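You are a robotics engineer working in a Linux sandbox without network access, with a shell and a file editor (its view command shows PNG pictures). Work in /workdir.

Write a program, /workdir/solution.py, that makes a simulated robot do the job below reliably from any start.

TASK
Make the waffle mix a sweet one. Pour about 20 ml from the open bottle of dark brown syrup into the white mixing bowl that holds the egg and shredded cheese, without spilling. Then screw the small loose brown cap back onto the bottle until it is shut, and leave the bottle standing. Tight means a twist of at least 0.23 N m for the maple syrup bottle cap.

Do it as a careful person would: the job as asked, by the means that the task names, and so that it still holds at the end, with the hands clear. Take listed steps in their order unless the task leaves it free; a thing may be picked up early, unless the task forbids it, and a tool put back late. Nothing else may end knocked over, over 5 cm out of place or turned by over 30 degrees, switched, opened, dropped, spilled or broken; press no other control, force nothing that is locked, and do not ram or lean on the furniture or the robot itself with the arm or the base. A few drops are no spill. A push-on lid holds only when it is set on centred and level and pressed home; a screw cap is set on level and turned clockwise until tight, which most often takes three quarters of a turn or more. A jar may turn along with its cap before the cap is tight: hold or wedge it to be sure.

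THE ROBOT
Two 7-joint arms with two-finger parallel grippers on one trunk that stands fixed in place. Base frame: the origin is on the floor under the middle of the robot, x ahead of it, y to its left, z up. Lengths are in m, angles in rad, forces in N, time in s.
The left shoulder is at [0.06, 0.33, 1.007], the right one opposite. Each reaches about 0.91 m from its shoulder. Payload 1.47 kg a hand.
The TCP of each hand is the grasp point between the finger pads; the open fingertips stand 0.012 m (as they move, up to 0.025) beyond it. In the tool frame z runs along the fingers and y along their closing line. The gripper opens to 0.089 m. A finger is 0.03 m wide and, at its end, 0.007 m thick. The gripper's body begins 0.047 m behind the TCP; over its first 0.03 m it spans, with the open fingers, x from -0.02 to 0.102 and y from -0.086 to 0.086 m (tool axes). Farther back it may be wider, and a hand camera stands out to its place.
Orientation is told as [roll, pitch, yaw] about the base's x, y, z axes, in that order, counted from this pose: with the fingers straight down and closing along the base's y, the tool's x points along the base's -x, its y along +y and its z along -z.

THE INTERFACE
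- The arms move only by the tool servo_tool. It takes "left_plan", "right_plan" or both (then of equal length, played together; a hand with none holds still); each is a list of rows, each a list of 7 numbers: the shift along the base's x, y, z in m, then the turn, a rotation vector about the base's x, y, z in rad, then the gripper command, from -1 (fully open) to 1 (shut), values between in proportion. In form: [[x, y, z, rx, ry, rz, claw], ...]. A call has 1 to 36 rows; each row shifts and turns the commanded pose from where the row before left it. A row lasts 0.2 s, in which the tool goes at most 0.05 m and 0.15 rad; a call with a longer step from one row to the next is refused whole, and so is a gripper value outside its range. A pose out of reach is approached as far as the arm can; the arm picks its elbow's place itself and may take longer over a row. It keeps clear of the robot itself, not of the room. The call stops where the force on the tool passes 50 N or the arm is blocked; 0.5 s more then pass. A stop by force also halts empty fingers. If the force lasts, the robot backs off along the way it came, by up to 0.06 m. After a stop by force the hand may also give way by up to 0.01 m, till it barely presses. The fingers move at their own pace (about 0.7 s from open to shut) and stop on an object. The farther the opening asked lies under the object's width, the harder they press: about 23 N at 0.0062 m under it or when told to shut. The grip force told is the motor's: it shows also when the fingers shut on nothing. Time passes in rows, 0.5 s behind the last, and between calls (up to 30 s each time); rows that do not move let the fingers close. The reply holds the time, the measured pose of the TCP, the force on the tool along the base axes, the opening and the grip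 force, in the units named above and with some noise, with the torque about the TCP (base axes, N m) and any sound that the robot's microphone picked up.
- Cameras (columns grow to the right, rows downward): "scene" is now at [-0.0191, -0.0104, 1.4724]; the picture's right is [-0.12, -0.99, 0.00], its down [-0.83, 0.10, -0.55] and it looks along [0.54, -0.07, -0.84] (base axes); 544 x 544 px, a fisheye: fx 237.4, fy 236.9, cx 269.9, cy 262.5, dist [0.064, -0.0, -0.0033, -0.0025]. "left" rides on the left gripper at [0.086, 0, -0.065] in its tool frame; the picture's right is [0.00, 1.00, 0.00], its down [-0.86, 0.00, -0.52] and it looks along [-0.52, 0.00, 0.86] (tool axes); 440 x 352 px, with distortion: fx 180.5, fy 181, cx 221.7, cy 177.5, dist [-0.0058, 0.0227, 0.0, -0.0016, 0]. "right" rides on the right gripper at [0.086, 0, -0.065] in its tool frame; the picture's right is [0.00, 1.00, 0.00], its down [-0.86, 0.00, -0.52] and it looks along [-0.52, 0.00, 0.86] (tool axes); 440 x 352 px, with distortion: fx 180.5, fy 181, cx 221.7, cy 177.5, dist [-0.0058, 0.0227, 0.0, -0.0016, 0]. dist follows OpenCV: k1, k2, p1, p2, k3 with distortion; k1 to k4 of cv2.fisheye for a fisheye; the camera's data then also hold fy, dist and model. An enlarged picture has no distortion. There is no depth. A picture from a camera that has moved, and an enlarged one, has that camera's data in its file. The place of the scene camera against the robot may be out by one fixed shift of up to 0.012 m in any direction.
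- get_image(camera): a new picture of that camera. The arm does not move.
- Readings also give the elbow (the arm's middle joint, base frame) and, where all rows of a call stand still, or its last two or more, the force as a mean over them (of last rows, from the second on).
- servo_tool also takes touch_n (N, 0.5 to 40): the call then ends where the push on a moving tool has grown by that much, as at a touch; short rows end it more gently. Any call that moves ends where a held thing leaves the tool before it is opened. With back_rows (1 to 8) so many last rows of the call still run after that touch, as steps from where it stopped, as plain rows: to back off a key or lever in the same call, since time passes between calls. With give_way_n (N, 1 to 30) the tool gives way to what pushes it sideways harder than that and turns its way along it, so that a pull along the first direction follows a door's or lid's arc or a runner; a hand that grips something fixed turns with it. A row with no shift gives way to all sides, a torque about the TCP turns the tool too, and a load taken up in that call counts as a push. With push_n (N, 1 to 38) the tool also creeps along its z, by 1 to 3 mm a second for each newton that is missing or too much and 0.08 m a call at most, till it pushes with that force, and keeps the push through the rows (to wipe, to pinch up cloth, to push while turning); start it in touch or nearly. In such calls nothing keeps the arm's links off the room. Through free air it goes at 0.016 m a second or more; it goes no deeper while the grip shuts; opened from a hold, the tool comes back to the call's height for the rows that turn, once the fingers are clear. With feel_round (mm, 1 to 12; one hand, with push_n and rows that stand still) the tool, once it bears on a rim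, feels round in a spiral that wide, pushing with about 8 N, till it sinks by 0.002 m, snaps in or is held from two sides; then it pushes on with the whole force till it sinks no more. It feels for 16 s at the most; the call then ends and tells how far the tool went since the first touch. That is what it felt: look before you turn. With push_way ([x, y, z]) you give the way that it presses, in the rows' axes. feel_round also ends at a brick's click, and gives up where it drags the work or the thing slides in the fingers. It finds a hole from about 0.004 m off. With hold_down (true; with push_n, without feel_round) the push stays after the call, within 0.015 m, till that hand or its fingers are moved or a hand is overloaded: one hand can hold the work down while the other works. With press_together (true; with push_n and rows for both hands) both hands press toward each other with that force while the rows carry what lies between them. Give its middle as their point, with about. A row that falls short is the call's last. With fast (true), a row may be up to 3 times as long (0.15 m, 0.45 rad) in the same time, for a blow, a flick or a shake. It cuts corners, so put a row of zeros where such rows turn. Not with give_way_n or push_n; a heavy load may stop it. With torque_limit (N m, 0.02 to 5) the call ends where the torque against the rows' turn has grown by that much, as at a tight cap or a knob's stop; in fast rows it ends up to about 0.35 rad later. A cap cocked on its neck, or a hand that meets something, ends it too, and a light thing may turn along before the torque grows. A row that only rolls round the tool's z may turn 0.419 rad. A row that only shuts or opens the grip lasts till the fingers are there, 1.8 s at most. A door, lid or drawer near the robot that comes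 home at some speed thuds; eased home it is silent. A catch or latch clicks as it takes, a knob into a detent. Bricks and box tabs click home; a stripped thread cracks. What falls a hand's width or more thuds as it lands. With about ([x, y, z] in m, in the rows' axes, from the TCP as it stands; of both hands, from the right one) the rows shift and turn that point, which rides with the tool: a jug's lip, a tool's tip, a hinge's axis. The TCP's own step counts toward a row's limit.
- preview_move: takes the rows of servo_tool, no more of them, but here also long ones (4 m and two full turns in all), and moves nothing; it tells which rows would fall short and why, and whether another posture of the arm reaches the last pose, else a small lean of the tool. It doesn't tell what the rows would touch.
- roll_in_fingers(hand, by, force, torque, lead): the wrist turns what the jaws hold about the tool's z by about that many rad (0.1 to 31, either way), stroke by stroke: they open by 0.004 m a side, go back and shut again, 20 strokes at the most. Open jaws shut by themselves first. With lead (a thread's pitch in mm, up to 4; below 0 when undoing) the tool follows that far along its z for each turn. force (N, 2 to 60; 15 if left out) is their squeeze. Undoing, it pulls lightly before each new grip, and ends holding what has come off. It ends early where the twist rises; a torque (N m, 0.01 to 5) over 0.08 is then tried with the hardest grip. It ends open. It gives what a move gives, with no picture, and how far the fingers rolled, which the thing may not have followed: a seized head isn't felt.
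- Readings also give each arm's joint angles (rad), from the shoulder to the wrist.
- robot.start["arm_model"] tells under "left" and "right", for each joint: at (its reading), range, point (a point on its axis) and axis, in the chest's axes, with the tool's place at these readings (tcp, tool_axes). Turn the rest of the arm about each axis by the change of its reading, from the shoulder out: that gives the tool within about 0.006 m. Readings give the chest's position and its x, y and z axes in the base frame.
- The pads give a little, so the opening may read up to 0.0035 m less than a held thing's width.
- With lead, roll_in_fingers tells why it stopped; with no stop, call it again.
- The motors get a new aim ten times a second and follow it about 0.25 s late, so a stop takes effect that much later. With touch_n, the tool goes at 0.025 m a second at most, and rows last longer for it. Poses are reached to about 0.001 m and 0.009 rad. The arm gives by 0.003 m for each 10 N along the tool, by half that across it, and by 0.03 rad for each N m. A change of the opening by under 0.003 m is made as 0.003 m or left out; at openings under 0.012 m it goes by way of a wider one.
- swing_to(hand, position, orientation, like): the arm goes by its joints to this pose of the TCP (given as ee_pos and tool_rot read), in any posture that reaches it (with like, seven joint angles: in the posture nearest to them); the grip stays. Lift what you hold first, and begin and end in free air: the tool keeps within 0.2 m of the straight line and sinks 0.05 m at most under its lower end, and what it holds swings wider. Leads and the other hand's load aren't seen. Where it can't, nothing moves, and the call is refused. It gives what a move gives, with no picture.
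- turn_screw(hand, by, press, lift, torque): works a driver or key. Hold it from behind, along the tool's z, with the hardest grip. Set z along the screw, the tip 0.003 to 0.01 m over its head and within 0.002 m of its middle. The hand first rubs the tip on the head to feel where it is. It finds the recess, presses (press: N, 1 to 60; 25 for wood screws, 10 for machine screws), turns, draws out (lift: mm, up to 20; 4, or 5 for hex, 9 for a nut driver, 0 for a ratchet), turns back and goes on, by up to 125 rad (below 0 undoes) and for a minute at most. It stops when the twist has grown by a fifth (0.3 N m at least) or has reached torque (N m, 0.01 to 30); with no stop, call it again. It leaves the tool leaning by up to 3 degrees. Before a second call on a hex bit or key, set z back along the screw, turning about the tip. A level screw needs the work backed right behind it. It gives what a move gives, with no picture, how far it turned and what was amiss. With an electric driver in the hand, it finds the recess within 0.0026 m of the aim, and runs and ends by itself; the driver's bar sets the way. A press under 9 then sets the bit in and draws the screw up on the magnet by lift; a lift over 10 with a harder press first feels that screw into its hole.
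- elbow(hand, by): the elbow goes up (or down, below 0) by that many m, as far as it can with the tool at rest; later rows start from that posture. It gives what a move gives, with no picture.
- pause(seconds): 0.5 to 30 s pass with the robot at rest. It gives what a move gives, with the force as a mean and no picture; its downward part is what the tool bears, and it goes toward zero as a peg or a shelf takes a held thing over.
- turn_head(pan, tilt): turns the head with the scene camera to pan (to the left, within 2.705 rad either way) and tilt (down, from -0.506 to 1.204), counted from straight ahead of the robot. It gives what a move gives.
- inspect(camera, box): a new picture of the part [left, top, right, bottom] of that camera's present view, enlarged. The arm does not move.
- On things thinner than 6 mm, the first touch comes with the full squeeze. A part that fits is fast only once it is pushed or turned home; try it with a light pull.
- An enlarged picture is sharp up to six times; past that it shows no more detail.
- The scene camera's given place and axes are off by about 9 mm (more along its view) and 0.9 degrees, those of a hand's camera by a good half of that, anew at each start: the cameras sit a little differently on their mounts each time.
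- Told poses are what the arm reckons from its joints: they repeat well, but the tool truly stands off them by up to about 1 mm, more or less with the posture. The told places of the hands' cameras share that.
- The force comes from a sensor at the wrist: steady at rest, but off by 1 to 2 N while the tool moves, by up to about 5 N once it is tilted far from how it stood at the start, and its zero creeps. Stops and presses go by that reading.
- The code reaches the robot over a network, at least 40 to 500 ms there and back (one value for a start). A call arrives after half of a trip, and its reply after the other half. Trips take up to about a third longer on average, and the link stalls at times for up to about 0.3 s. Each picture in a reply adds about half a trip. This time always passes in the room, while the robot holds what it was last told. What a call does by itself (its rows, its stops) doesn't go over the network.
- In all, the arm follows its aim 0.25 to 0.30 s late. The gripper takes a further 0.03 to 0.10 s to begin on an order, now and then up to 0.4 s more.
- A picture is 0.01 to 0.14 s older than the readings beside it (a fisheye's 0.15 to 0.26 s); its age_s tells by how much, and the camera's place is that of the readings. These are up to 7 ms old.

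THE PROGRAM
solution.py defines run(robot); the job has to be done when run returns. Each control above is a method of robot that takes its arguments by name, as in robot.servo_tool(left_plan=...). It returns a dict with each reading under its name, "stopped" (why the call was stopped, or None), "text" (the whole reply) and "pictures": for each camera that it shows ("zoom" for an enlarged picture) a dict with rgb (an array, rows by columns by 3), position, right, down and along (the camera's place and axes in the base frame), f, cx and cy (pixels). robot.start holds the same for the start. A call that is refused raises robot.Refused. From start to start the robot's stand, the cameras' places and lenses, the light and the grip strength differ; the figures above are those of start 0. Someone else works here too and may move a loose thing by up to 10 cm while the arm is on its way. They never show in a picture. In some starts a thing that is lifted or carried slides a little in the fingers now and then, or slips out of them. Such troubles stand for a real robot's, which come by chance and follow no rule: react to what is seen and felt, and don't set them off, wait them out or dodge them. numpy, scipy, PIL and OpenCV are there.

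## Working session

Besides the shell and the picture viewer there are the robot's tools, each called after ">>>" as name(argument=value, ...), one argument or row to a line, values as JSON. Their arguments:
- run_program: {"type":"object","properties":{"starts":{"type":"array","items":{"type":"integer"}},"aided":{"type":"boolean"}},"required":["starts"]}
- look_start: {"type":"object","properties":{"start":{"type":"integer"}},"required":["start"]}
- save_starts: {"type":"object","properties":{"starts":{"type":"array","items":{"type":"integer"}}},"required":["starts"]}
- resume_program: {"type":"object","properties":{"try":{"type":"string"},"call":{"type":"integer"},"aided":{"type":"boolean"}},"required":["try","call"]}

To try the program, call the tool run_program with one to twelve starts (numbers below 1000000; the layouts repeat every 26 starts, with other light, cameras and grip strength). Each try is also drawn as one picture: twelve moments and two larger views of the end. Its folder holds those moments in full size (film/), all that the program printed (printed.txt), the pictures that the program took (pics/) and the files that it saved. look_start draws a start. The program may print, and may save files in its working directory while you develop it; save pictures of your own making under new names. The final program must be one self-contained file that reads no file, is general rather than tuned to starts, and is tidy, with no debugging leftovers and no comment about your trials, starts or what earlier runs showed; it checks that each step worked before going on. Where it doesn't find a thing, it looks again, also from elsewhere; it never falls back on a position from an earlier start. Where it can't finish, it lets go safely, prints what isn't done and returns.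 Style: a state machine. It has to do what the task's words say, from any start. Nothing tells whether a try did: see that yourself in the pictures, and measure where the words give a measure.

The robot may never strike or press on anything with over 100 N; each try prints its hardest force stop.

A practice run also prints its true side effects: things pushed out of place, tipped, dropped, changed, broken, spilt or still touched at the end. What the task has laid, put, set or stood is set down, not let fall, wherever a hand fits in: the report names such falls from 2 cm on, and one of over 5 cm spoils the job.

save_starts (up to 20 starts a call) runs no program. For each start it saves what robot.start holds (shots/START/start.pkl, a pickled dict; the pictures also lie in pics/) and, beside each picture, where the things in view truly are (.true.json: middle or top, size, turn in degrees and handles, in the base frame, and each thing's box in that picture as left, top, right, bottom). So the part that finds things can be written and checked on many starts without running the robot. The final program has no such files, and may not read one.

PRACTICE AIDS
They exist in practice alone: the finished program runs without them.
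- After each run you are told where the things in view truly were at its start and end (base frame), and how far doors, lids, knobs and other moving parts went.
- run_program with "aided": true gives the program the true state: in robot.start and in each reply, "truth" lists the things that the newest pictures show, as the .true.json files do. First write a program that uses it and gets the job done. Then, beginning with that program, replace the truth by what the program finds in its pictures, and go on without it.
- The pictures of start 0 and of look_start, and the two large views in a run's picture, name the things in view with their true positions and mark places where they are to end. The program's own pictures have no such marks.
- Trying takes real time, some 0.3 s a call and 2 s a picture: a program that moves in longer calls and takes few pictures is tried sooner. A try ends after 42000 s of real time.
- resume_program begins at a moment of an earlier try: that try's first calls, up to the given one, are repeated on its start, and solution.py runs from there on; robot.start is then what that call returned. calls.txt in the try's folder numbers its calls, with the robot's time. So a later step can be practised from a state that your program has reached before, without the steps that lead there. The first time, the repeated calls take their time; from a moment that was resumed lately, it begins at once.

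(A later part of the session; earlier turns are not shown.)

View /tmp/m.png

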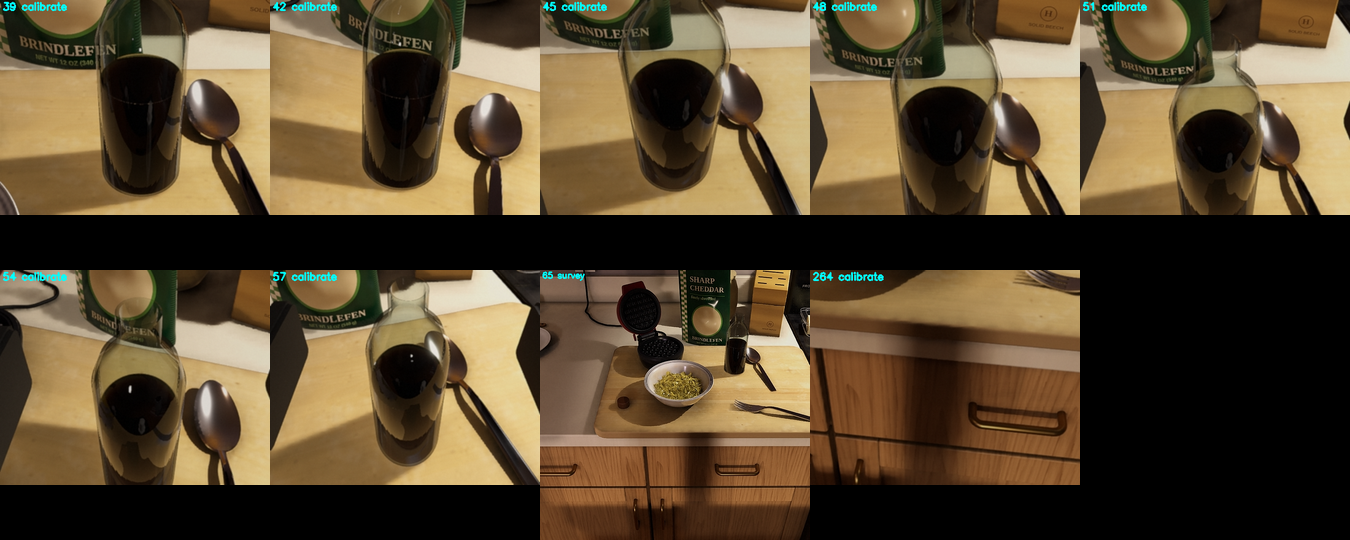

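```bash
cd /workdir && ls && ls dev src && wc -l src/*.py && cat src/a_head.py src/b_vision.py
```

```text
dev
pics
runs
shots
solution.py
src
start0
dev:
__pycache__
case_0
case_1
case_2
collect1.py
dose.py
ed.py
flow1.py
force.py
h.py
kin.py
ld.py
lg.py
mont.py
safe_v1.py
sol.py
solution_wrap.py
spill.py
src_v1
t1.py
t10.py
t11.py
t12.py
t13.py
t14.py
t15.py
t16.py
t17.py
t18.py
t19.py
t2.py
t20.py
t21.py
t3.py
t4.py
t5.py
t6.py
t7.py
t8.py
t9.py
vis.py
vol.py
wrap.py

src:
a_head.py
b_vision.py
c_pour.py
d_hand.py
e_job.py
mk.sh
   84 src/a_head.py
  272 src/b_vision.py
   13 src/c_pour.py
  128 src/d_hand.py
  476 src/e_job.py
  973 total
"""Pours 20 ml of syrup into the mixing bowl, then screws the cap back on the bottle.

The right hand works the bottle from the side, the left hand the cap from above.
Places are in the base frame, in metres; a thing's "foot" is the middle of its underside.
"""

from collections import Counter
from contextlib import suppress
from enum import Enum, auto

import cv2
import numpy as np
from scipy.ndimage import distance_transform_edt, map_coordinates
from scipy.optimize import least_squares
from scipy.spatial.transform import Rotation

UP = np.array([0.0, 0.0, 1.0])
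STILL = np.zeros(3)

# The things
WORKTOP_HEIGHT = 0.92
BOWL_RADIUS, BOWL_HEIGHT = 0.0825, 0.053
CAP_RADIUS, CAP_HEIGHT = 0.0143, 0.016
BOTTLE_RADIUS, BOTTLE_HEIGHT, SHOULDER_HEIGHT = 0.028, 0.165, 0.113
SYRUP_RADIUS, GLASS_FLOOR = 0.026, 0.005
ML_PER_METRE = 2200.0
SHUT_CAP_HEIGHT, THREAD_PITCH_MM = 0.151, 3.0

# The job
DOSE, DOSE_SLACK = 20.0, 1.5
TIGHT_TORQUE, LEAST_TURN = 0.35, 2.5

# The robot
LEFT_SHOULDER, RIGHT_SHOULDER = np.array([0.06, 0.33, 1.007]), np.array([0.06, -0.33, 1.007])
LEFT_REACH, LEFT_LOW_REACH, RIGHT_REACH = 0.592, 0.72, 0.83
FULL_OPENING = 0.089
TOOL_AT_ZERO = np.diag([-1.0, 1.0, -1.0])
CAMERA_ON_TOOL = np.array([0.086, 0.0, -0.065])
REST = {  # position, orientation and posture at which an arm leaves the head a free view
    "left": ([0.42, 0.36, 1.2], [0.0, 0.0, -np.pi / 2], [0.0, -0.2, 0.0, 1.3, 0.0, 1.5, 1.6]),
    "right": ([0.5, -0.3, 1.17], [0.0, np.pi / 2, np.pi - 0.2], [0.3, -0.5, 0.0, 2.5, -2.5, 0.7, 2.6]),
}
GRIP_HEIGHT, CARRY_HEIGHT, POUR_HEIGHT = 0.085, 0.16, 0.14
GRIP_DEPTH, DRIP_TILT = 0.002, np.radians(60)
CAP_OPENING, CAP_BELOW_TCP = 0.052, 0.027


class Trouble(Exception):
    """A step did not work."""


def unit(vectors):
    return vectors / (np.linalg.norm(vectors, axis=-1, keepdims=True) + 1e-12)


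def apart(a, b):
    """The distance between two places as seen from above."""
    return np.linalg.norm((a - b)[..., :2], axis=-1)


def heading(yaw):
    return np.array([np.cos(yaw), np.sin(yaw), 0.0])


def bearing(origin, target):
    return np.arctan2(target[1] - origin[1], target[0] - origin[0])


def at_height(place, height):
    return np.r_[place[:2], height]


def grid(centre, span, step):
    """A level square of places round the centre."""
    ticks = np.arange(-span, span + step / 2, step)
    x, y = np.meshgrid(ticks, ticks)
    return centre + np.c_[x.ravel(), y.ravel(), np.zeros(x.size)]


def disc(centre, radius, step):
    square = grid(centre, radius, step)
    return square[apart(square, centre) <= radius]


# ---------------------------------------------------------------- pictures


class View:
    """A picture with its camera model and the colour features that tell the things apart."""

    def __init__(self, picture, eye_shift=0.0):
        self.picture = picture
        self.eye = np.asarray(picture["position"], float) + eye_shift
        self.axes = np.array([picture["right"], picture["down"], picture["along"]], float)
        rgb = cv2.GaussianBlur(picture["rgb"].astype(np.float32), (0, 0), 0.8)
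        red, green, blue = np.moveaxis(rgb + 5.0, 2, 0)
        self.light = rgb.mean(2)
        self.tan = np.maximum(green - 0.5 * blue, 1.0)
        self.yellow = np.log((red + green) / (2 * blue))
        self.red = np.log(red / green)

    def project(self, points):
        x, y, z = np.moveaxis((points - self.eye) @ self.axes.T, -1, 0)
        lens = self.picture
        k = lens.get("dist")
        if lens.get("model") == "fisheye":
            radial = np.hypot(x, y) + 1e-9
            angle = np.arctan2(radial, z)
            scale = angle * np.polyval([k[3], k[2], k[1], k[0], 1.0], angle ** 2) / radial
            a, b = x * scale, y * scale
        else:
            a, b = x / np.maximum(z, 1e-3), y / np.maximum(z, 1e-3)
            if k is not None:
                r2 = np.minimum(a * a + b * b, 3.0)
                scale = np.polyval([k[4], k[1], k[0], 1.0], r2)
                a, b = (a * scale + 2 * k[2] * a * b + k[3] * (r2 + 2 * a * a),
                        b * scale + 2 * k[3] * a * b + k[2] * (r2 + 2 * b * b))
        return np.stack([lens["f"] * a + lens["cx"], lens.get("fy", lens["f"]) * b + lens["cy"]], -1)

    @staticmethod
    def read(feature, pixels):
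        return map_coordinates(feature, [pixels[..., 1], pixels[..., 0]], order=1, cval=np.nan)

    def place(self, feet, shape):
        """Stands a shape, given as (away from the eye, leftward, up), on each foot."""
        feet = feet[..., None, :]
        away = unit((feet - self.eye) * [1, 1, 0])
        return feet + shape[:, :1] * away + shape[:, 1:2] * np.cross(UP, away) + shape[:, 2:] * UP

    def at(self, feature, feet, shape):
        return self.read(feature, self.project(self.place(feet, shape)))

    def darkness(self, inner, outer):
        """For each pair of points on an outline, how much darker the inner one is: -1 to 1."""
        inside, outside = (self.read(self.tan, self.project(points)) for points in (inner, outer))
        black = 0.33 * np.percentile(np.nan_to_num(outside), 70, axis=-1, keepdims=True) + 4.0
        inside, outside = np.maximum(inside, black), np.maximum(outside, black)
        return np.nan_to_num(np.clip(2.5 * (outside - inside) / (outside + inside), -1, 1))

    def box(self, points, margin):
        """A box of the picture's own shape that holds these points."""
        size = np.array(self.picture["rgb"].shape[1::-1], float)
        pixels = self.project(points)
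        low, high = pixels.min(0), pixels.max(0)
        half = size / 2 * min(1.0, margin * np.max((high - low) / size))
        middle = np.clip((low + high) / 2, half, size - half)
        return [int(round(edge)) for edge in (*(middle - half), *(middle + half))]


def arc(radius, height, first, last, count):
    """Points round an upright axis; 0 degrees is the side away from the eye."""
    angles = np.radians(np.linspace(first, last, count))
    return np.c_[radius * np.cos(angles), radius * np.sin(angles), np.full(count, height)]


def column(view, foot, radius, height, count, grow=0.0, top_radius=None):
    """The outline of an upright cylinder in four equal parts: far top, both sides, near bottom."""
    grazing = 90 + np.degrees(np.arcsin(min(radius / apart(foot, view.eye), 0.9)))
    rise = np.linspace(0.1, 0.9, count)[:, None] * height * UP
    return np.vstack([arc((top_radius or radius) + grow, height + grow / 2, -72, 72, count),
                      arc(radius + grow, 0.0, grazing, grazing, count) + rise,
                      arc(radius + grow, 0.0, -grazing, -grazing, count) + rise,
                      arc(radius + grow, -grow / 2, 122, 238, count)])


def search_column(view, feet, radius, heights, blur):
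    """The score, foot and height of the dark cylinder that stands out best on all sides.

    Reflections cut a glass cylinder into bands, so the taller of two good matches is taken.
    """
    matches = []
    for height in heights:
        inner, outer = (column(view, feet.mean(0), radius, height, 6, grow) for grow in (-blur, blur))
        darkness = view.darkness(view.place(feet, inner), view.place(feet, outer))
        scores = (darkness.mean(1) + np.percentile(darkness, 15, axis=1)) / 2
        matches.append((scores.max(), feet[scores.argmax()], height))
    return max(matches, key=lambda match: match[0] + 2 * match[2])


def fit_outline(view, feature, outline, guess, reaches, least):
    """Moves outline(values, grow) onto edges where the feature rises outward by at least `least`.

    Gives the fitted values and, for each point of the outline, whether an edge lies on it.
    """
    values = np.array(guess, float)
    for reach in reaches:
        points = view.project(outline(values, 0.0))
        outward = view.project(outline(values, 0.001)) - points
        tangent = np.gradient(points, axis=0)
        normal = unit(np.c_[tangent[:, 1], -tangent[:, 0]])
        normal *= np.sign(np.sum(normal * outward, 1))[:, None]
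        per_mm = np.median(np.linalg.norm(outward, axis=1))
        steps = np.arange(-reach * per_mm - 2.5, reach * per_mm + 2.51, 0.5)
        profile = view.read(feature, points[:, None] + steps[:, None] * normal[:, None])
        rise = np.nan_to_num(profile[:, 6:] - profile[:, :-6])
        peak = 1 + np.argmax(rise[:, 1:-1], 1)
        before, at, after = (rise[np.arange(len(peak)), peak + k] for k in (-1, 0, 1))
        between = np.clip((before - after) / np.minimum(before - 2 * at + after, -1e-6), -1, 1)
        edges = points + (steps[peak + 3] + between / 4)[:, None] * normal
        weight = (at > least) * np.sqrt(np.clip(at / (3 * least), 0, 1))

        def misses(trial):
            return np.sum((view.project(outline(trial, 0.0)) - edges) * normal, 1)

        values = least_squares(lambda trial: weight * misses(trial), values, loss="cauchy",
                               f_scale=max(0.6, 0.15 * reach * per_mm), x_scale=0.001, max_nfev=20).x
    return values, (weight > 0) & (np.abs(misses(values)) < max(1.2, 0.5 * per_mm))


def spot_bowl(view, feet):
    """The foot at which a white wall lies round a yellow filling, or None."""
    filling = np.vstack([arc(0.012, 0.035, 0, 300, 6), arc(0.034, 0.035, 0, 330, 12)])
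    wall = view.at(view.yellow, feet, arc(0.073, 0.048, -110, 110, 16))
    around = view.at(view.yellow, feet, arc(0.095, BOWL_HEIGHT, -110, 110, 16))
    white = np.percentile(wall, 75, axis=1)
    scores = np.percentile(view.at(view.yellow - view.red, feet, filling), 30, axis=1) - white
    scores = np.nan_to_num(np.minimum(scores, 0.5) + np.minimum(around.mean(1) - white, 0.3))
    return feet[scores.argmax()] if scores.max() > 0.18 else None


def measure_bowl(view, near, height_known):
    """The bowl's foot from its rim, whose size tells the distance; None if it isn't there."""
    foot = spot_bowl(view, disc(near, 0.04, 0.004))
    if foot is None:
        return None

    def outline(values, grow):
        return view.place(values, arc(BOWL_RADIUS + grow, BOWL_HEIGHT, -125, 125, 100))

    foot, on_edge = fit_outline(view, view.yellow, outline, foot, (10, 5, 2, 2), 0.06)
    if height_known:
        sight = foot + BOWL_HEIGHT * UP - view.eye
        foot = foot + sight * (near[2] - foot[2]) / sight[2]
    return foot if on_edge.mean() > 0.45 else None


def bowl_stands_at(view, foot):
    """Whether the far side of the bowl shows its white wall close to where it should."""
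    feet = disc(foot, 0.012, 0.004)
    wall = view.at(view.yellow, feet, arc(BOWL_RADIUS - 0.012, BOWL_HEIGHT - 0.008, -60, 60, 24))
    beyond = view.at(view.yellow, feet, arc(BOWL_RADIUS + 0.015, BOWL_HEIGHT, -60, 60, 24))
    shown, white = np.isfinite(wall + beyond).sum(1), (beyond - wall > 0.15).sum(1)
    return np.any(white > np.maximum(5, 0.6 * shown))


def spot_bottle(view, near, span, step, levels):
    """The rough foot and level of a dark column of syrup that ends between the two levels, or None."""
    heights = np.arange(levels[1], levels[0] - 1e-6, -2 * step) - GLASS_FLOOR
    score, floor, height = search_column(view, disc(near + GLASS_FLOOR * UP, span, step),
                                         BOTTLE_RADIUS - 0.001, heights, max(step, 0.004))
    return (floor - GLASS_FLOOR * UP, height + GLASS_FLOOR) if score > 0.33 else None


def measure_bottle(view, near, levels):
    """The bottle's foot and the syrup's level from the whole outline in a close picture, or None."""
    spotted = spot_bottle(view, near, 0.02, 0.0025, levels)
    if spotted is None:
        return None
    foot, level = spotted

    def outline(values, grow):
        shape = column(view, values[:3], BOTTLE_RADIUS, values[3] - GLASS_FLOOR, 32, grow, SYRUP_RADIUS)
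        shape[:, 1] += values[4] * shape[:, 2] / SHOULDER_HEIGHT
        return view.place(values[:3] + GLASS_FLOOR * UP, shape)

    ground = np.nanmedian(view.at(view.tan, foot, arc(0.04, 0.0, 100, 260, 20)))
    values, on_edge = fit_outline(view, view.tan, outline, [*foot, level, 0.0], (5, 3, 1.5, 1.2), 0.05 * ground)
    if on_edge.reshape(4, -1).mean(1).min() < 0.3 or on_edge.mean() < 0.65:
        return None
    return values[:3], values[3]


def track_bottle(view, near, level):
    """The bottle's foot from the far edge of syrup whose level is known, or None."""
    def outline(values, grow):
        return view.place(at_height(values, near[2]), arc(values[2] + grow, level + grow / 2, -85, 85, 48))

    behind = np.nanmedian(view.at(view.tan, near, arc(0.04, level, -60, 60, 20)))
    values, on_edge = fit_outline(view, view.tan, outline, [*near[:2], SYRUP_RADIUS], (7, 3, 1.2), 0.1 * behind)
    return at_height(values, near[2]) if on_edge.mean() > 0.65 and 0.019 < values[2] < 0.029 else None


def spot_cap(view, feet, blur):
    """The one of these feet at which the cap shows best, or None."""
    reddish = view.at(view.red, feet, arc(0.006, CAP_HEIGHT, 0, 300, 6)).mean(1) > 0.2
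    if not reddish.any():
        return None
    score, foot, _ = search_column(view, feet[reddish], CAP_RADIUS, [CAP_HEIGHT], blur)
    return foot if score > 0.45 else None


def measure_cap(view, near):
    """The cap's foot and the way that its top faces, from a close picture, or None."""
    least = 0.05 * np.nanmedian(view.at(view.tan, near, arc(0.024, 0.0, 0, 340, 18)))
    guesses = (near + farther * (near - view.eye) for farther in (0.0, 0.12, 0.24))
    fits = (fit_standing_cap(view, guess, least) for guess in guesses)
    return next(filter(None, fits), None) or fit_lying_cap(view, near, least)


def fit_standing_cap(view, near, least):
    """A cap that is upside down shows its black inside within a lighter rim."""
    foot = spot_cap(view, disc(near, 0.008, 0.001), 0.0025)
    if foot is None:
        return None

    def outline(values, grow):
        return view.place(values, column(view, values, CAP_RADIUS, CAP_HEIGHT, 24, grow))

    foot, on_edge = fit_outline(view, view.tan, outline, foot, (3, 1.5, 1.0, 0.8), least)
    if on_edge.mean() < 0.65:
        return None
    inside, rim = (np.median(view.at(view.light, foot, arc(radius, CAP_HEIGHT, 0, 350, 36)))
                   for radius in (0.007, CAP_RADIUS - 0.0008))
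    return foot, -UP if inside < 0.5 * rim else UP


def fit_lying_cap(view, near, least):
    """The outline of a cap on its side tells its axis, but not which end is the top."""
    def outline(values, grow):
        middle = values[:3] + CAP_RADIUS * UP
        sight = unit(middle - view.eye)
        across = unit(np.cross(sight, view.axes[1]))
        ways = arc(1.0, 0.0, 0, 357, 120) @ [across, np.cross(sight, across), sight]
        slant = np.minimum(np.abs(ways @ heading(values[3] / CAP_RADIUS)), 1.0)
        tangents = CAP_HEIGHT / 2 * slant + CAP_RADIUS * np.sqrt(1 - slant ** 2) + grow
        return middle + ways * np.min(tangents / np.maximum(ways @ ways.T, 1e-3), axis=1, keepdims=True)

    guesses = ([*near, yaw * CAP_RADIUS] for yaw in np.radians(np.arange(0, 180, 30)))
    fits = (fit_outline(view, view.tan, outline, guess, (6, 3, 1.5, 0.8), least) for guess in guesses)
    values, on_edge = max(fits, key=lambda fit: fit[1].mean())
    return (values[:3], heading(values[3] / CAP_RADIUS)) if on_edge.mean() > 0.7 else None


def syrup_drop(view, foot, level):
    """How far the syrup's far edge lies below where it is expected; infinite if it isn't seen."""
    drops = np.arange(-0.02, 0.07, 0.001)
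    feet = foot - drops[:, None] * UP
    inner, outer = (arc(SYRUP_RADIUS + grow, level + grow, -50, 50, 14) for grow in (-0.001, 0.001))
    scores = view.darkness(view.place(feet, inner), view.place(feet, outer)).mean(1)
    return np.median(drops[scores > 0.9 * scores.max()]) if scores.max() > 0.45 else np.inf


def bare_room(view, feet, bowl):
    """For a square grid of feet, how far the bare surface that the bowl stands on reaches round each."""
    pixels = view.project(feet)
    yellow, red = view.read(view.yellow, pixels), view.read(view.red, pixels)
    beside = (np.abs(apart(feet, bowl) - BOWL_RADIUS - 0.035) < 0.015) & np.isfinite(yellow)
    if not beside.any():
        return np.zeros(len(feet))
    alike = ((np.abs(yellow / np.median(yellow[beside]) - 1) < 0.45)
             & (np.abs(red - np.median(red[beside])) < 0.16))
    side = int(round(np.sqrt(len(feet))))
    bare = cv2.medianBlur(alike.reshape(side, side).astype(np.uint8), 3)
    return distance_transform_edt(np.pad(bare, 1))[1:-1, 1:-1].ravel() * apart(feet[0], feet[1])
```

```bash
cd /workdir && cat src/c_pour.py src/d_hand.py
```

```text
# ---------------------------------------------------------------- pouring


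def brimming_tilt(level):
    """The tilt at which syrup that stood at this level begins to run over the bottle's lip."""
    return np.radians(102.4 - 233.0 * level)


def dip_for(millilitres):
    """How far past the brimming tilt a short dip must go; what runs out grows with its square."""
    return np.radians(np.sqrt(millilitres / 0.237))


# ---------------------------------------------------------------- moving


def sideways(yaw, pitch=0.0, tilt=0.0):
    """Tool axes pointing along `yaw` with the camera on top, dipped by `pitch`, tipped left by `tilt`."""
    level = np.array([[0.0, 0.0, 1.0], [0.0, -1.0, 0.0], [1.0, 0.0, 0.0]])
    return Rotation.from_euler("xyz", [-tilt, pitch, yaw]).as_matrix() @ level


def oriented(angles):
    """Tool axes for the robot's roll, pitch and yaw."""
    return Rotation.from_euler("xyz", angles).as_matrix() @ TOOL_AT_ZERO


def downward(yaw):
    """Tool axes pointing down, with the camera looking toward `yaw`."""
    return oriented([0.0, 0.0, yaw])


class Hand:
    """One arm with its gripper and camera; both hands keep the newest readings in the same `reply`."""

    def __init__(self, robot, side, reply):
        self.robot, self.side, self.reply = robot, side, reply
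        self.claw = -1.0
        self.camera_error = np.zeros(3)

    @property
    def position(self):
        return np.array(self.reply[self.side + "_ee_pos"])

    @property
    def axes(self):
        return oriented(self.reply[self.side + "_tool_rot"])

    @property
    def lift_force(self):
        return self.reply[self.side + "_force"][2]

    @property
    def opening(self):
        return self.reply[self.side + "_opening"]

    @property
    def squeezes(self):
        return self.reply[self.side + "_finger_force"] > 3

    def holds(self, radius):
        return self.squeezes and abs(self.opening - 2 * radius + 0.001) < 0.004

    def send(self, steps, **options):
        """Plays (shift, turn) steps as rows; gives the reason if they were cut short."""
        rows = [[*map(float, shift), *map(float, turn), self.claw] for shift, turn in steps]
        for first in range(0, len(rows), 36):
            self.reply.update(self.robot.servo_tool(**{self.side + "_plan": rows[first:first + 36]}, **options))
            if self.reply["stopped"]:
                break
        return self.reply["stopped"]

    def steps_to(self, position, axes=None, pace=0.025):
        shift = position - self.position
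        turn = STILL if axes is None else Rotation.from_matrix(axes @ self.axes.T).as_rotvec()
        count = int(np.ceil(max(np.linalg.norm(shift) / pace, np.linalg.norm(turn) / 0.1, 1)))
        return [(shift / count, turn / count)] * count

    def move(self, position, axes=None, pace=0.025, slack=0.005):
        stopped = self.send(self.steps_to(position, axes, pace))
        if stopped or np.linalg.norm(self.position - position) > slack:
            raise Trouble(f"the {self.side} hand did not arrive: {stopped or 'out of reach'}")

    def rise_to(self, height):
        if height > self.position[2]:
            self.send(self.steps_to(at_height(self.position, height), pace=0.015))

    def swing_to_rest(self):
        position, orientation, posture = REST[self.side]
        self.reply.update(self.robot.swing_to(hand=self.side, position=position, orientation=orientation, like=posture))

    def move_to_rest(self):
        position, orientation, _ = REST[self.side]
        self.move(np.array(position), oriented(orientation), pace=0.04, slack=0.1)

    def unwind(self):
        """Turns the wrist's last joint back to its resting angle."""
        turn = self.reply[self.side + "_joint angles"][6] - REST[self.side][2][6]
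        count = int(abs(turn) / 0.3) + 1
        self.send([(STILL, self.axes[:, 2] * turn / count)] * count)

    def grip(self, opening):
        self.claw = 1 - 2 * opening / FULL_OPENING
        self.send([(STILL, STILL)])

    def touch_down(self, lowest, pace=0.002):
        """Lowers the tool till it meets something; False if it comes down to `lowest` freely."""
        return bool(self.send(self.steps_to(at_height(self.position, lowest), pace=pace), touch_n=3))

    def screw(self, turn, **options):
        """Turns the cap in the fingers along its thread; gives the reason if it ended early."""
        lead = np.sign(turn) * THREAD_PITCH_MM
        self.reply.update(self.robot.roll_in_fingers(hand=self.side, by=turn, lead=lead, **options))
        if self.opening < CAP_RADIUS:
            raise Trouble("the cap is not between the fingers")
        self.claw = 1.0 if self.holds(CAP_RADIUS) else 1 - 2 * self.opening / FULL_OPENING
        return self.reply["stopped"] or ""

    def look(self):
        return self.view(self.robot.get_image(camera=self.side)["pictures"][self.side])

    def enlarge(self, box):
        return self.view(self.robot.inspect(camera=self.side, box=box)["pictures"]["zoom"])

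    def view(self, picture):
        return View(picture, self.axes @ self.camera_error)

    def calibrate(self, sightings):
        """Corrects the camera's place from (foot, tool axes) sightings of one thing; gives its true foot.

        The camera's error turns with the tool and the thing does not, which tells the two apart.
        """
        feet, axes = map(np.array, zip(*sightings))
        turned, shifted = np.diff(axes, axis=0).reshape(-1, 3), -np.diff(feet, axis=0).ravel()
        error = np.linalg.lstsq(turned, shifted, rcond=0.05)[0]
        if np.linalg.norm(error) > 0.03 or np.abs(turned @ error - shifted).max() > 0.004:
            raise Trouble("the looks from different sides disagree")
        self.camera_error = self.camera_error + error
        return feet[-1] + axes[-1] @ error
```

```bash
cd /workdir && cat src/e_job.py; cat src/mk.sh
```

```text
# ---------------------------------------------------------------- the job


class State(Enum):
    CLEAR_VIEW = auto()
    SURVEY = auto()
    CALIBRATE = auto()
    GAUGE = auto()
    POUR = auto()
    FIND_CAP = auto()
    FETCH_CAP = auto()
    TIP_CAP = auto()
    CHOOSE_STAND = auto()
    BRING_BOTTLE = auto()
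    HOLD_BOTTLE = auto()
    SEAT_CAP = auto()
    TIGHTEN = auto()
    RETURN_BOTTLE = auto()
    RECOVER = auto()
    FINISH = auto()


class Job:
    """The state machine: each state is the method of its name and gives the next state."""

    MOST_VISITS = 20

    def __init__(self, robot):
        self.robot = robot
        reply = dict(robot.start)
        self.left, self.right = Hand(robot, "left", reply), Hand(robot, "right", reply)
        self.head_error = None                       # shift of the head camera against the right one
        self.ground = WORKTOP_HEIGHT                 # height at which the bowl and the bottle stand
        self.bowl = self.bottle = self.cap = None    # feet, as last seen
        self.home = self.stand = None                # where the bottle was found, and where it is capped
        self.full_level = self.level = None          # of the syrup, as first and last gauged
        self.levels = (0.03, SHOULDER_HEIGHT)        # between which the syrup stands now
        self.carrying = self.tight = self.put_back = False

    @property
    def poured(self):
        return 0.0 if self.level is None else (self.full_level - self.level) * ML_PER_METRE

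    @property
    def gauged(self):
        return self.levels[0] == self.levels[1]

    def run(self):
        state, visits = State.CLEAR_VIEW, Counter()
        while state is not None:
            visits[state] += 1
            if visits[state] > self.MOST_VISITS:
                state = State.FINISH
            try:
                state = getattr(self, state.name.lower())()
            except (Trouble, self.robot.Refused) as trouble:
                print(f"{state.name}: {trouble}")
                state = State.RECOVER
        self.report()

    def open_step(self):
        """The first step that is still to be done."""
        if self.head_error is None:
            return State.CALIBRATE
        if not self.gauged or self.poured < DOSE - DOSE_SLACK:
            return State.GAUGE
        if not self.left.holds(CAP_RADIUS):
            return State.RETURN_BOTTLE
        return State.CHOOSE_STAND if self.stand is None else State.HOLD_BOTTLE

    def report(self):
        print(f"Poured {self.poured:.1f} ml.")
        if not self.gauged or abs(self.poured - DOSE) > 2 * DOSE_SLACK:
            print(f"Not done: the bowl is not known to have got {DOSE:.0f} ml.")
        if not self.tight:
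            print("Not done: the cap is not screwed on.")
        elif not self.put_back:
            print("Not done: the capped bottle is not standing in its place.")
        else:
            print("The cap is tight and the bottle stands in its place.")

    # ---- states

    def clear_view(self):
        self.left.swing_to_rest()
        self.right.swing_to_rest()
        return State.SURVEY

    def survey(self):
        """Finds the bowl and the bottle with the head camera, turning the head if need be."""
        for pan in (0.0, 0.5, -0.5):
            self.robot.turn_head(pan=pan, tilt=0.62)
            view = self.find_bowl(0.7 * heading(pan) + self.ground * UP, 0.45)
            spotted = view and spot_bottle(view, self.bowl, 0.3, 0.005, self.levels)
            if spotted:
                self.bottle = spotted[0]
                return self.open_step()
        raise Trouble("the bowl and the bottle are not to be seen")

    def calibrate(self):
        """Learns the right camera's error from the bottle, and then the head camera's from the bowl."""
        sightings = []
        for swivel, pitch in ((0.0, 0.4), (0.0, 0.0), (0.8, 0.0)):
            self.sight_bottle(swivel, pitch)
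            sightings.append((self.bottle, self.right.axes))
        self.bottle = self.right.calibrate(sightings)
        self.ground = self.bottle[2]
        if self.find_bowl(self.bowl, 0.13) is None:
            raise Trouble("the bowl is not to be seen")
        bowl = self.sight_bowl()
        self.head_error, self.bowl, self.home = bowl - self.bowl, bowl, self.bottle
        return State.GAUGE

    def gauge(self):
        """Reads the syrup's level in the standing bottle, and so how much has been poured."""
        self.level = self.sight_bottle()
        self.levels, self.ground = (self.level, self.level), self.bottle[2]
        self.full_level = self.full_level or self.level
        return State.POUR if self.poured < DOSE - DOSE_SLACK else State.FIND_CAP

    def pour(self):
        """Dips the bottle over the bowl for a little less than is missing, and stands it down again."""
        right, yaw, margin = self.right, self.bottle_yaw(self.bottle), np.radians(5)
        self.lift_bottle()
        if self.find_bowl(self.bowl, 0.13) is None:
            raise Trouble("the bowl is not to be seen")
        beside_bowl = self.bowl + POUR_HEIGHT * UP - 0.095 * heading(yaw + np.pi / 2)
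        right.move(beside_bowl, sideways(yaw, tilt=brimming_tilt(self.level) - margin), pace=0.015)
        if not right.holds(BOTTLE_RADIUS):
            raise Trouble("the bottle has shifted in the fingers")
        if not bowl_stands_at(right.look(), self.bowl):
            self.carry_bottle_over(self.bottle)
            return State.POUR
        turn = -heading(yaw) * (margin + dip_for(DOSE - DOSE_SLACK / 3 - self.poured)) / 3
        self.levels = (self.level - 0.016, self.level)
        right.send([(STILL, turn)] * 3 + [(STILL, STILL)] * 3 + [(STILL, -turn)] * 3)
        right.move(beside_bowl + 0.01 * UP, sideways(yaw, tilt=DRIP_TILT))
        self.robot.pause(seconds=3)
        self.set_bottle_down(self.home)
        return State.GAUGE

    def find_cap(self):
        """Looks for the cap from one place after another till a close look confirms it."""
        self.left.grip(CAP_OPENING)
        for aside in (0.0, 0.18, 0.4) * 2:
            glimpsed = self.glimpse_cap(aside)
            if glimpsed is not None:
                self.cap = glimpsed
                with suppress(Trouble):
                    self.sight_cap(self.cap_yaw(), 0.115)
                    return State.FETCH_CAP
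        print("The cap is not to be found within reach.")
        return State.FINISH

    def fetch_cap(self):
        """Takes the cap from above by its round wall, centred on the tool's axis."""
        left, yaw, sightings = self.left, self.cap_yaw(), []
        for swivel in (0.9 if yaw < -1.2 else -0.9, 0.0):
            top = self.sight_cap(yaw + swivel, 0.085)
            sightings.append((self.cap, left.axes))
        self.cap = left.calibrate(sightings)
        if top[2] == 0:
            yaw = bearing(STILL, top * np.sign(top @ heading(-2.3)))
        left.move(self.cap + 0.05 * UP, downward(yaw))
        if not left.touch_down(self.cap[2] - 0.005):
            raise Trouble("there is no surface beside the cap")
        left.move(at_height(self.cap, left.position[2] + 0.0045), downward(yaw))
        left.grip(0.0)
        left.move(left.position + 0.06 * UP, pace=0.015, slack=0.02)
        self.check_cap()
        self.stand = None
        return State.CHOOSE_STAND if top[2] > 0 else State.TIP_CAP

    def tip_cap(self):
        """Turns a cap that has fallen over by a quarter: from upside down to its side, from there upright."""
        self.set_cap_down(pitch=np.radians(8))
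        return State.FIND_CAP

    def choose_stand(self):
        """Looks for a bare place on the board where both hands can work on the bottle."""
        feet = grid(self.lookout(0.18), 0.2, 0.002)
        self.find_bowl(self.bowl, 0.13)
        room = bare_room(self.left.look(), feet, self.bowl)
        usable = ((apart(feet, LEFT_SHOULDER) < LEFT_REACH) & (apart(feet, RIGHT_SHOULDER) < RIGHT_REACH)
                  & (apart(feet, self.bowl) > BOWL_RADIUS + 0.065) & (room > BOTTLE_RADIUS))
        if not usable.any():
            raise Trouble("there is no room to stand the bottle within reach of both hands")
        merit = np.minimum(room, 0.055) - 0.05 * apart(feet, LEFT_SHOULDER)
        self.stand = feet[np.argmax(np.where(usable, merit, -1))]
        self.wait_with_cap()
        self.check_cap()
        return State.HOLD_BOTTLE

    def hold_bottle(self):
        """Takes a fresh grip on the bottle once it stands there, so that it is upright and can't turn."""
        self.sight_bottle()
        if apart(self.bottle, self.stand) > 0.012:
            return State.BRING_BOTTLE
        self.grip_bottle()
        return State.SEAT_CAP

    def bring_bottle(self):
        self.find_bowl(self.bowl, 0.13)
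        if apart(self.stand, self.clear_of_bowl(self.stand)) > 0:
            return State.CHOOSE_STAND
        self.lift_bottle()
        self.set_bottle_down(self.stand)
        return State.HOLD_BOTTLE

    def seat_cap(self):
        """Feels the height of the mouth beside its middle, then lets the cap down over the neck."""
        left, axes = self.left, self.left.axes
        on_mouth = self.bottle + (BOTTLE_HEIGHT + CAP_BELOW_TCP) * UP
        left.move(on_mouth - 0.007 * axes[:, 1] + 0.016 * UP, axes)
        self.check_cap()
        if not left.touch_down(on_mouth[2] - 0.02):
            raise Trouble("the cap does not meet the bottle's mouth")
        on_mouth[2] = left.position[2]
        for nudge in ([0, 0, 0], [0, 0.004, 0], [0, -0.004, 0], [0.004, 0, 0], [-0.004, 0, 0]):
            left.rise_to(on_mouth[2] + 0.004)
            left.move(on_mouth + axes @ nudge + 0.004 * UP, axes)
            left.touch_down(on_mouth[2] - 0.017)
            if left.position[2] > on_mouth[2] - 0.006:
                left.send([(STILL, STILL)] * 5, push_n=8, feel_round=6)
            self.check_cap()
            if 0.006 < on_mouth[2] - left.position[2] < 0.014:
                return State.TIGHTEN
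        self.withdraw_left()
        self.set_cap_down()
        raise Trouble("the cap does not go over the neck as it is held")

    def tighten(self):
        """Screws the cap down till a fresh grip can't turn it on; takes it off again if it jams or spins."""
        left, turned, stuck = self.left, 0.0, False
        for _ in range(4):
            twisted = "torque asked" in left.screw(10.0, torque=TIGHT_TORQUE)
            turned += left.reply["fingers rolled"]
            stuck = twisted and left.reply["fingers rolled"] < 0.7
            if stuck:
                break
            left.rise_to(self.bottle[2] + SHUT_CAP_HEIGHT + CAP_BELOW_TCP)
        if not stuck or turned < LEAST_TURN:
            left.screw(-turned - np.pi)
            raise Trouble("the cap did not run down its thread")
        self.tight = True
        self.withdraw_left()
        return State.RETURN_BOTTLE

    def return_bottle(self):
        """Stands the bottle back where it was found, and looks whether it is there."""
        if not self.right.holds(BOTTLE_RADIUS):
            self.sight_bottle()
            if apart(self.bottle, self.clear_of_bowl(self.home)) < 0.025:
                self.put_back = self.tight
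                return State.FINISH if self.tight else State.FIND_CAP
        self.find_bowl(self.bowl, 0.13)
        self.lift_bottle()
        self.set_bottle_down(self.home)
        return State.RETURN_BOTTLE

    def recover(self):
        """Stands the bottle down if it is held and clears the view for a fresh look."""
        self.withdraw_left()
        self.withdraw_right()
        return State.SURVEY

    def finish(self):
        """Leaves nothing held and takes the hands away."""
        for step in (self.withdraw_right, self.set_cap_down, self.withdraw_left):
            with suppress(Trouble, self.robot.Refused):
                step()

    # ---- looking

    def find_bowl(self, near, span):
        """Updates the bowl's place from the head camera; gives an enlarged view round it, or None."""
        calibrated = self.head_error is not None
        shift = self.head_error if calibrated else STILL
        view = View(self.robot.get_image(camera="scene")["pictures"]["scene"], shift)
        spotted = spot_bowl(view, disc(near, span, 0.008))
        if spotted is None:
            return None
        box = view.box(view.place(spotted, arc(0.3, BOWL_HEIGHT, 0, 330, 12)), 1.0)
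        view = View(self.robot.inspect(camera="scene", box=box)["pictures"]["zoom"], shift)
        foot = measure_bowl(view, spotted, height_known=calibrated)
        if foot is None:
            return None
        self.bowl = foot
        return view

    def lookout(self, aside):
        """Takes the left hand to where it overlooks this far left of the bowl; gives the place below it."""
        outward = heading(bearing(LEFT_SHOULDER, self.bowl + [0.0, aside, 0.0]))
        place = at_height(LEFT_SHOULDER + (LEFT_REACH - 0.02) * outward, self.ground)
        self.left.move(place + 0.19 * UP, downward(-np.pi / 2), slack=0.05)
        return place

    def glimpse_cap(self, aside):
        """The cap's rough foot, or None: from the head round the bowl, or from the left hand aside of it."""
        if aside:
            feet = disc(self.lookout(aside), 0.25, 0.003)
            view = self.left.look()
        else:
            view = self.find_bowl(self.bowl, 0.13)
            feet = disc(self.bowl, 0.3, 0.003)
        within_reach = (apart(feet, LEFT_SHOULDER) < LEFT_LOW_REACH) & (apart(feet, self.bottle) > 0.1)
        return view and spot_cap(view, feet[within_reach], 0.0045)

    def look_at_bottle(self, back, height, swivel, pitch, span):
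        """Updates the bottle's foot with the right camera at this place; gives the level, or None."""
        right, yaw = self.right, self.bottle_yaw(self.bottle) + swivel
        axes = sideways(yaw, pitch)
        right.move(self.bottle - back * heading(yaw) + height * UP - axes @ CAMERA_ON_TOOL, axes, slack=0.02)
        view = right.look()
        spotted = spot_bottle(view, self.bottle, span, 0.005, self.levels)
        if spotted is None:
            raise Trouble("the bottle is not where it was")
        foot, level = spotted
        bounds = np.vstack([arc(BOTTLE_RADIUS, rise, 0, 315, 8) for rise in (0.0, SHOULDER_HEIGHT)])
        view = right.enlarge(view.box(view.place(foot, bounds), 1.2))
        if self.gauged:
            foot = track_bottle(view, foot, level)
        else:
            guesses = (foot + farther * (foot - view.eye) for farther in (0.0, -0.12, 0.12))
            fits = (measure_bottle(view, guess, self.levels) for guess in guesses)
            foot, level = next(filter(None, fits), (None, None))
        if foot is None:
            return None
        self.bottle = foot
        return level

    def sight_bottle(self, swivel=0.0, pitch=0.0):
        """Measures the bottle's foot from close by and gives the syrup's level.

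        A hand that comes from afar first looks from where its fingers are still above the bottle.
        """
        if apart(self.right.position, self.bottle) > 0.15:
            if not any(self.look_at_bottle(0.22, 0.305, aside, 0.2, 0.09) for aside in (0.0, 0.4, -0.25)):
                raise Trouble("the bottle can't be made out")
        for aside in (0.0, 0.0, 0.3, -0.2):
            expected = self.bottle
            level = self.look_at_bottle(0.125, 0.221, swivel + aside, pitch, 0.035)
            if level and np.linalg.norm(self.bottle - expected) < 0.01:
                return level
        raise Trouble("the bottle can't be measured")

    def sight_bowl(self):
        """The bowl's foot as the right camera sees it: from where it is, or else from farther back."""
        right = self.right
        for _ in range(3):
            foot = measure_bowl(right.look(), at_height(self.bowl, self.ground), height_known=True)
            if foot is not None:
                return foot
            farther = right.position - 0.04 * right.axes[:, 2] + 0.03 * UP
            right.move(farther, sideways(bearing(farther, self.bowl) - 0.3), slack=0.03)
        raise Trouble("the bowl can't be measured")

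    def sight_cap(self, yaw, height):
        """Measures the cap's foot from above and gives the way that its top faces."""
        for aside in (0.0, 0.0, -0.3):
            self.left.move(self.cap + height * UP, downward(yaw + aside), slack=0.05)
            view = self.left.look()
            foot = spot_cap(view, disc(self.cap, 0.04, 0.002), 0.0035)
            if foot is None:
                break
            bounds = view.place(foot, arc(CAP_RADIUS, CAP_HEIGHT / 2, 0, 315, 8))
            foot, top = measure_cap(self.left.enlarge(view.box(bounds, 2.4)), foot) or (foot, None)
            expected, self.cap = self.cap, foot
            if top is not None and apart(foot, expected) < 0.015:
                return top
        raise Trouble("the cap is not where it was")

    # ---- handling

    def bottle_yaw(self, foot):
        """The way in which the right hand comes at a bottle there, with its wrist clear of the bowl."""
        for yaw in bearing(RIGHT_SHOULDER, foot) + np.arange(-0.3, 0.7, 0.05):
            wrist = foot - np.linspace(0.06, 0.3, 13)[:, None] * heading(yaw)
            if apart(wrist, self.bowl).min() > BOWL_RADIUS + 0.055:
                break
        return yaw

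    def cap_yaw(self):
        """The way in which the left hand faces at the cap, with its camera away from the bowl."""
        return np.clip(bearing(self.cap, self.bowl), -2.3, -0.8)

    def clear_of_bowl(self, foot):
        """This place, or the nearest free one if the bowl has been put too close to it."""
        away = at_height(foot - self.bowl, 0.0)
        return foot + unit(away) * max(0.0, BOWL_RADIUS + 0.045 - np.linalg.norm(away))

    def check_bottle(self):
        """Makes sure that the bottle is between the right hand's fingers at the usual height."""
        foot = self.right.position + GRIP_DEPTH * self.right.axes[:, 2] - GRIP_HEIGHT * UP
        if abs(syrup_drop(self.right.look(), foot, self.level)) > 0.009:
            raise Trouble("the bottle is not in its place between the fingers")

    def check_cap(self):
        if not self.left.holds(CAP_RADIUS):
            raise Trouble("the cap is not in the fingers")

    def grip_bottle(self):
        right, yaw = self.right, self.bottle_yaw(self.bottle)
        right.move(self.bottle - GRIP_DEPTH * heading(yaw) + GRIP_HEIGHT * UP, sideways(yaw), pace=0.015)
        self.check_bottle()
        right.grip(0.0)
        if not right.holds(BOTTLE_RADIUS):
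            raise Trouble("the fingers did not close on the bottle")

    def lift_bottle(self):
        if not self.right.holds(BOTTLE_RADIUS):
            self.grip_bottle()
        self.carrying = True
        self.right.rise_to(self.ground + CARRY_HEIGHT)
        if not self.right.holds(BOTTLE_RADIUS):
            raise Trouble("the bottle slipped out of the fingers")
        self.check_bottle()

    def carry_bottle_over(self, foot):
        yaw = self.bottle_yaw(foot)
        self.right.move(foot - GRIP_DEPTH * heading(yaw) + CARRY_HEIGHT * UP, sideways(yaw), pace=0.015)

    def set_bottle_down(self, foot):
        """Brings the bottle upright over this place, lowers it till the board bears it and lets go."""
        right, foot = self.right, at_height(self.clear_of_bowl(foot), self.ground)
        if apart(right.position, foot) > 0.008 or right.axes[2, 0] < 0.99:
            self.carry_bottle_over(foot)
        self.bottle, hanging = foot, right.lift_force
        for _ in range(3):
            if not right.touch_down(foot[2] + GRIP_HEIGHT - 0.012, pace=0.004) or right.lift_force > hanging + 0.7:
                break
        right.grip(FULL_OPENING)
        self.carrying = False

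    def wait_with_cap(self):
        self.left.move(self.stand + [0.0, 0.13, 0.215], downward(self.bottle_yaw(self.stand) - np.pi / 2))

    def set_cap_down(self, pitch=np.pi / 2):
        """Sets a cap that is held on the worktop left of the board, with the hand dipped by `pitch`."""
        left = self.left
        if left.holds(CAP_RADIUS):
            above = self.bowl + [-0.04, 0.3, 0.06]
            left.move(above, sideways(0.0, np.pi / 2), slack=0.03)
            left.move(above, sideways(0.0, pitch), slack=0.03)
            if not left.touch_down(self.ground - 0.03):
                raise Trouble("there is no worktop to set the cap on")
            left.grip(CAP_OPENING)
            left.rise_to(above[2])
            left.move(above + [-0.05, 0.0, 0.08], sideways(0.0, np.pi / 2), slack=0.03)

    def withdraw_left(self):
        """Takes the left hand up and aside; a cap that it holds stays above the worktop."""
        left = self.left
        if not left.holds(CAP_RADIUS):
            left.grip(CAP_OPENING)
        left.rise_to(self.ground + BOTTLE_HEIGHT + 0.047)
        if self.cap is not None:
            left.unwind()
        if not left.holds(CAP_RADIUS):
            left.move_to_rest()
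        elif self.stand is not None:
            self.wait_with_cap()

    def withdraw_right(self):
        """Stands the bottle down if it is carried, lets go and takes the right hand away."""
        right = self.right
        if self.carrying:
            self.set_bottle_down(self.bottle)
        right.grip(FULL_OPENING)
        if self.bottle is not None and apart(right.position, self.bottle) < 0.15:
            right.move(at_height(right.position - 0.07 * right.axes[:, 2], self.ground + 0.205), slack=0.03)
        right.move_to_rest()


def run(robot):
    Job(robot).run()
#!/bin/sh
cd /workdir/src; cat [a-z]_*.py > /workdir/dev/sol.py
```

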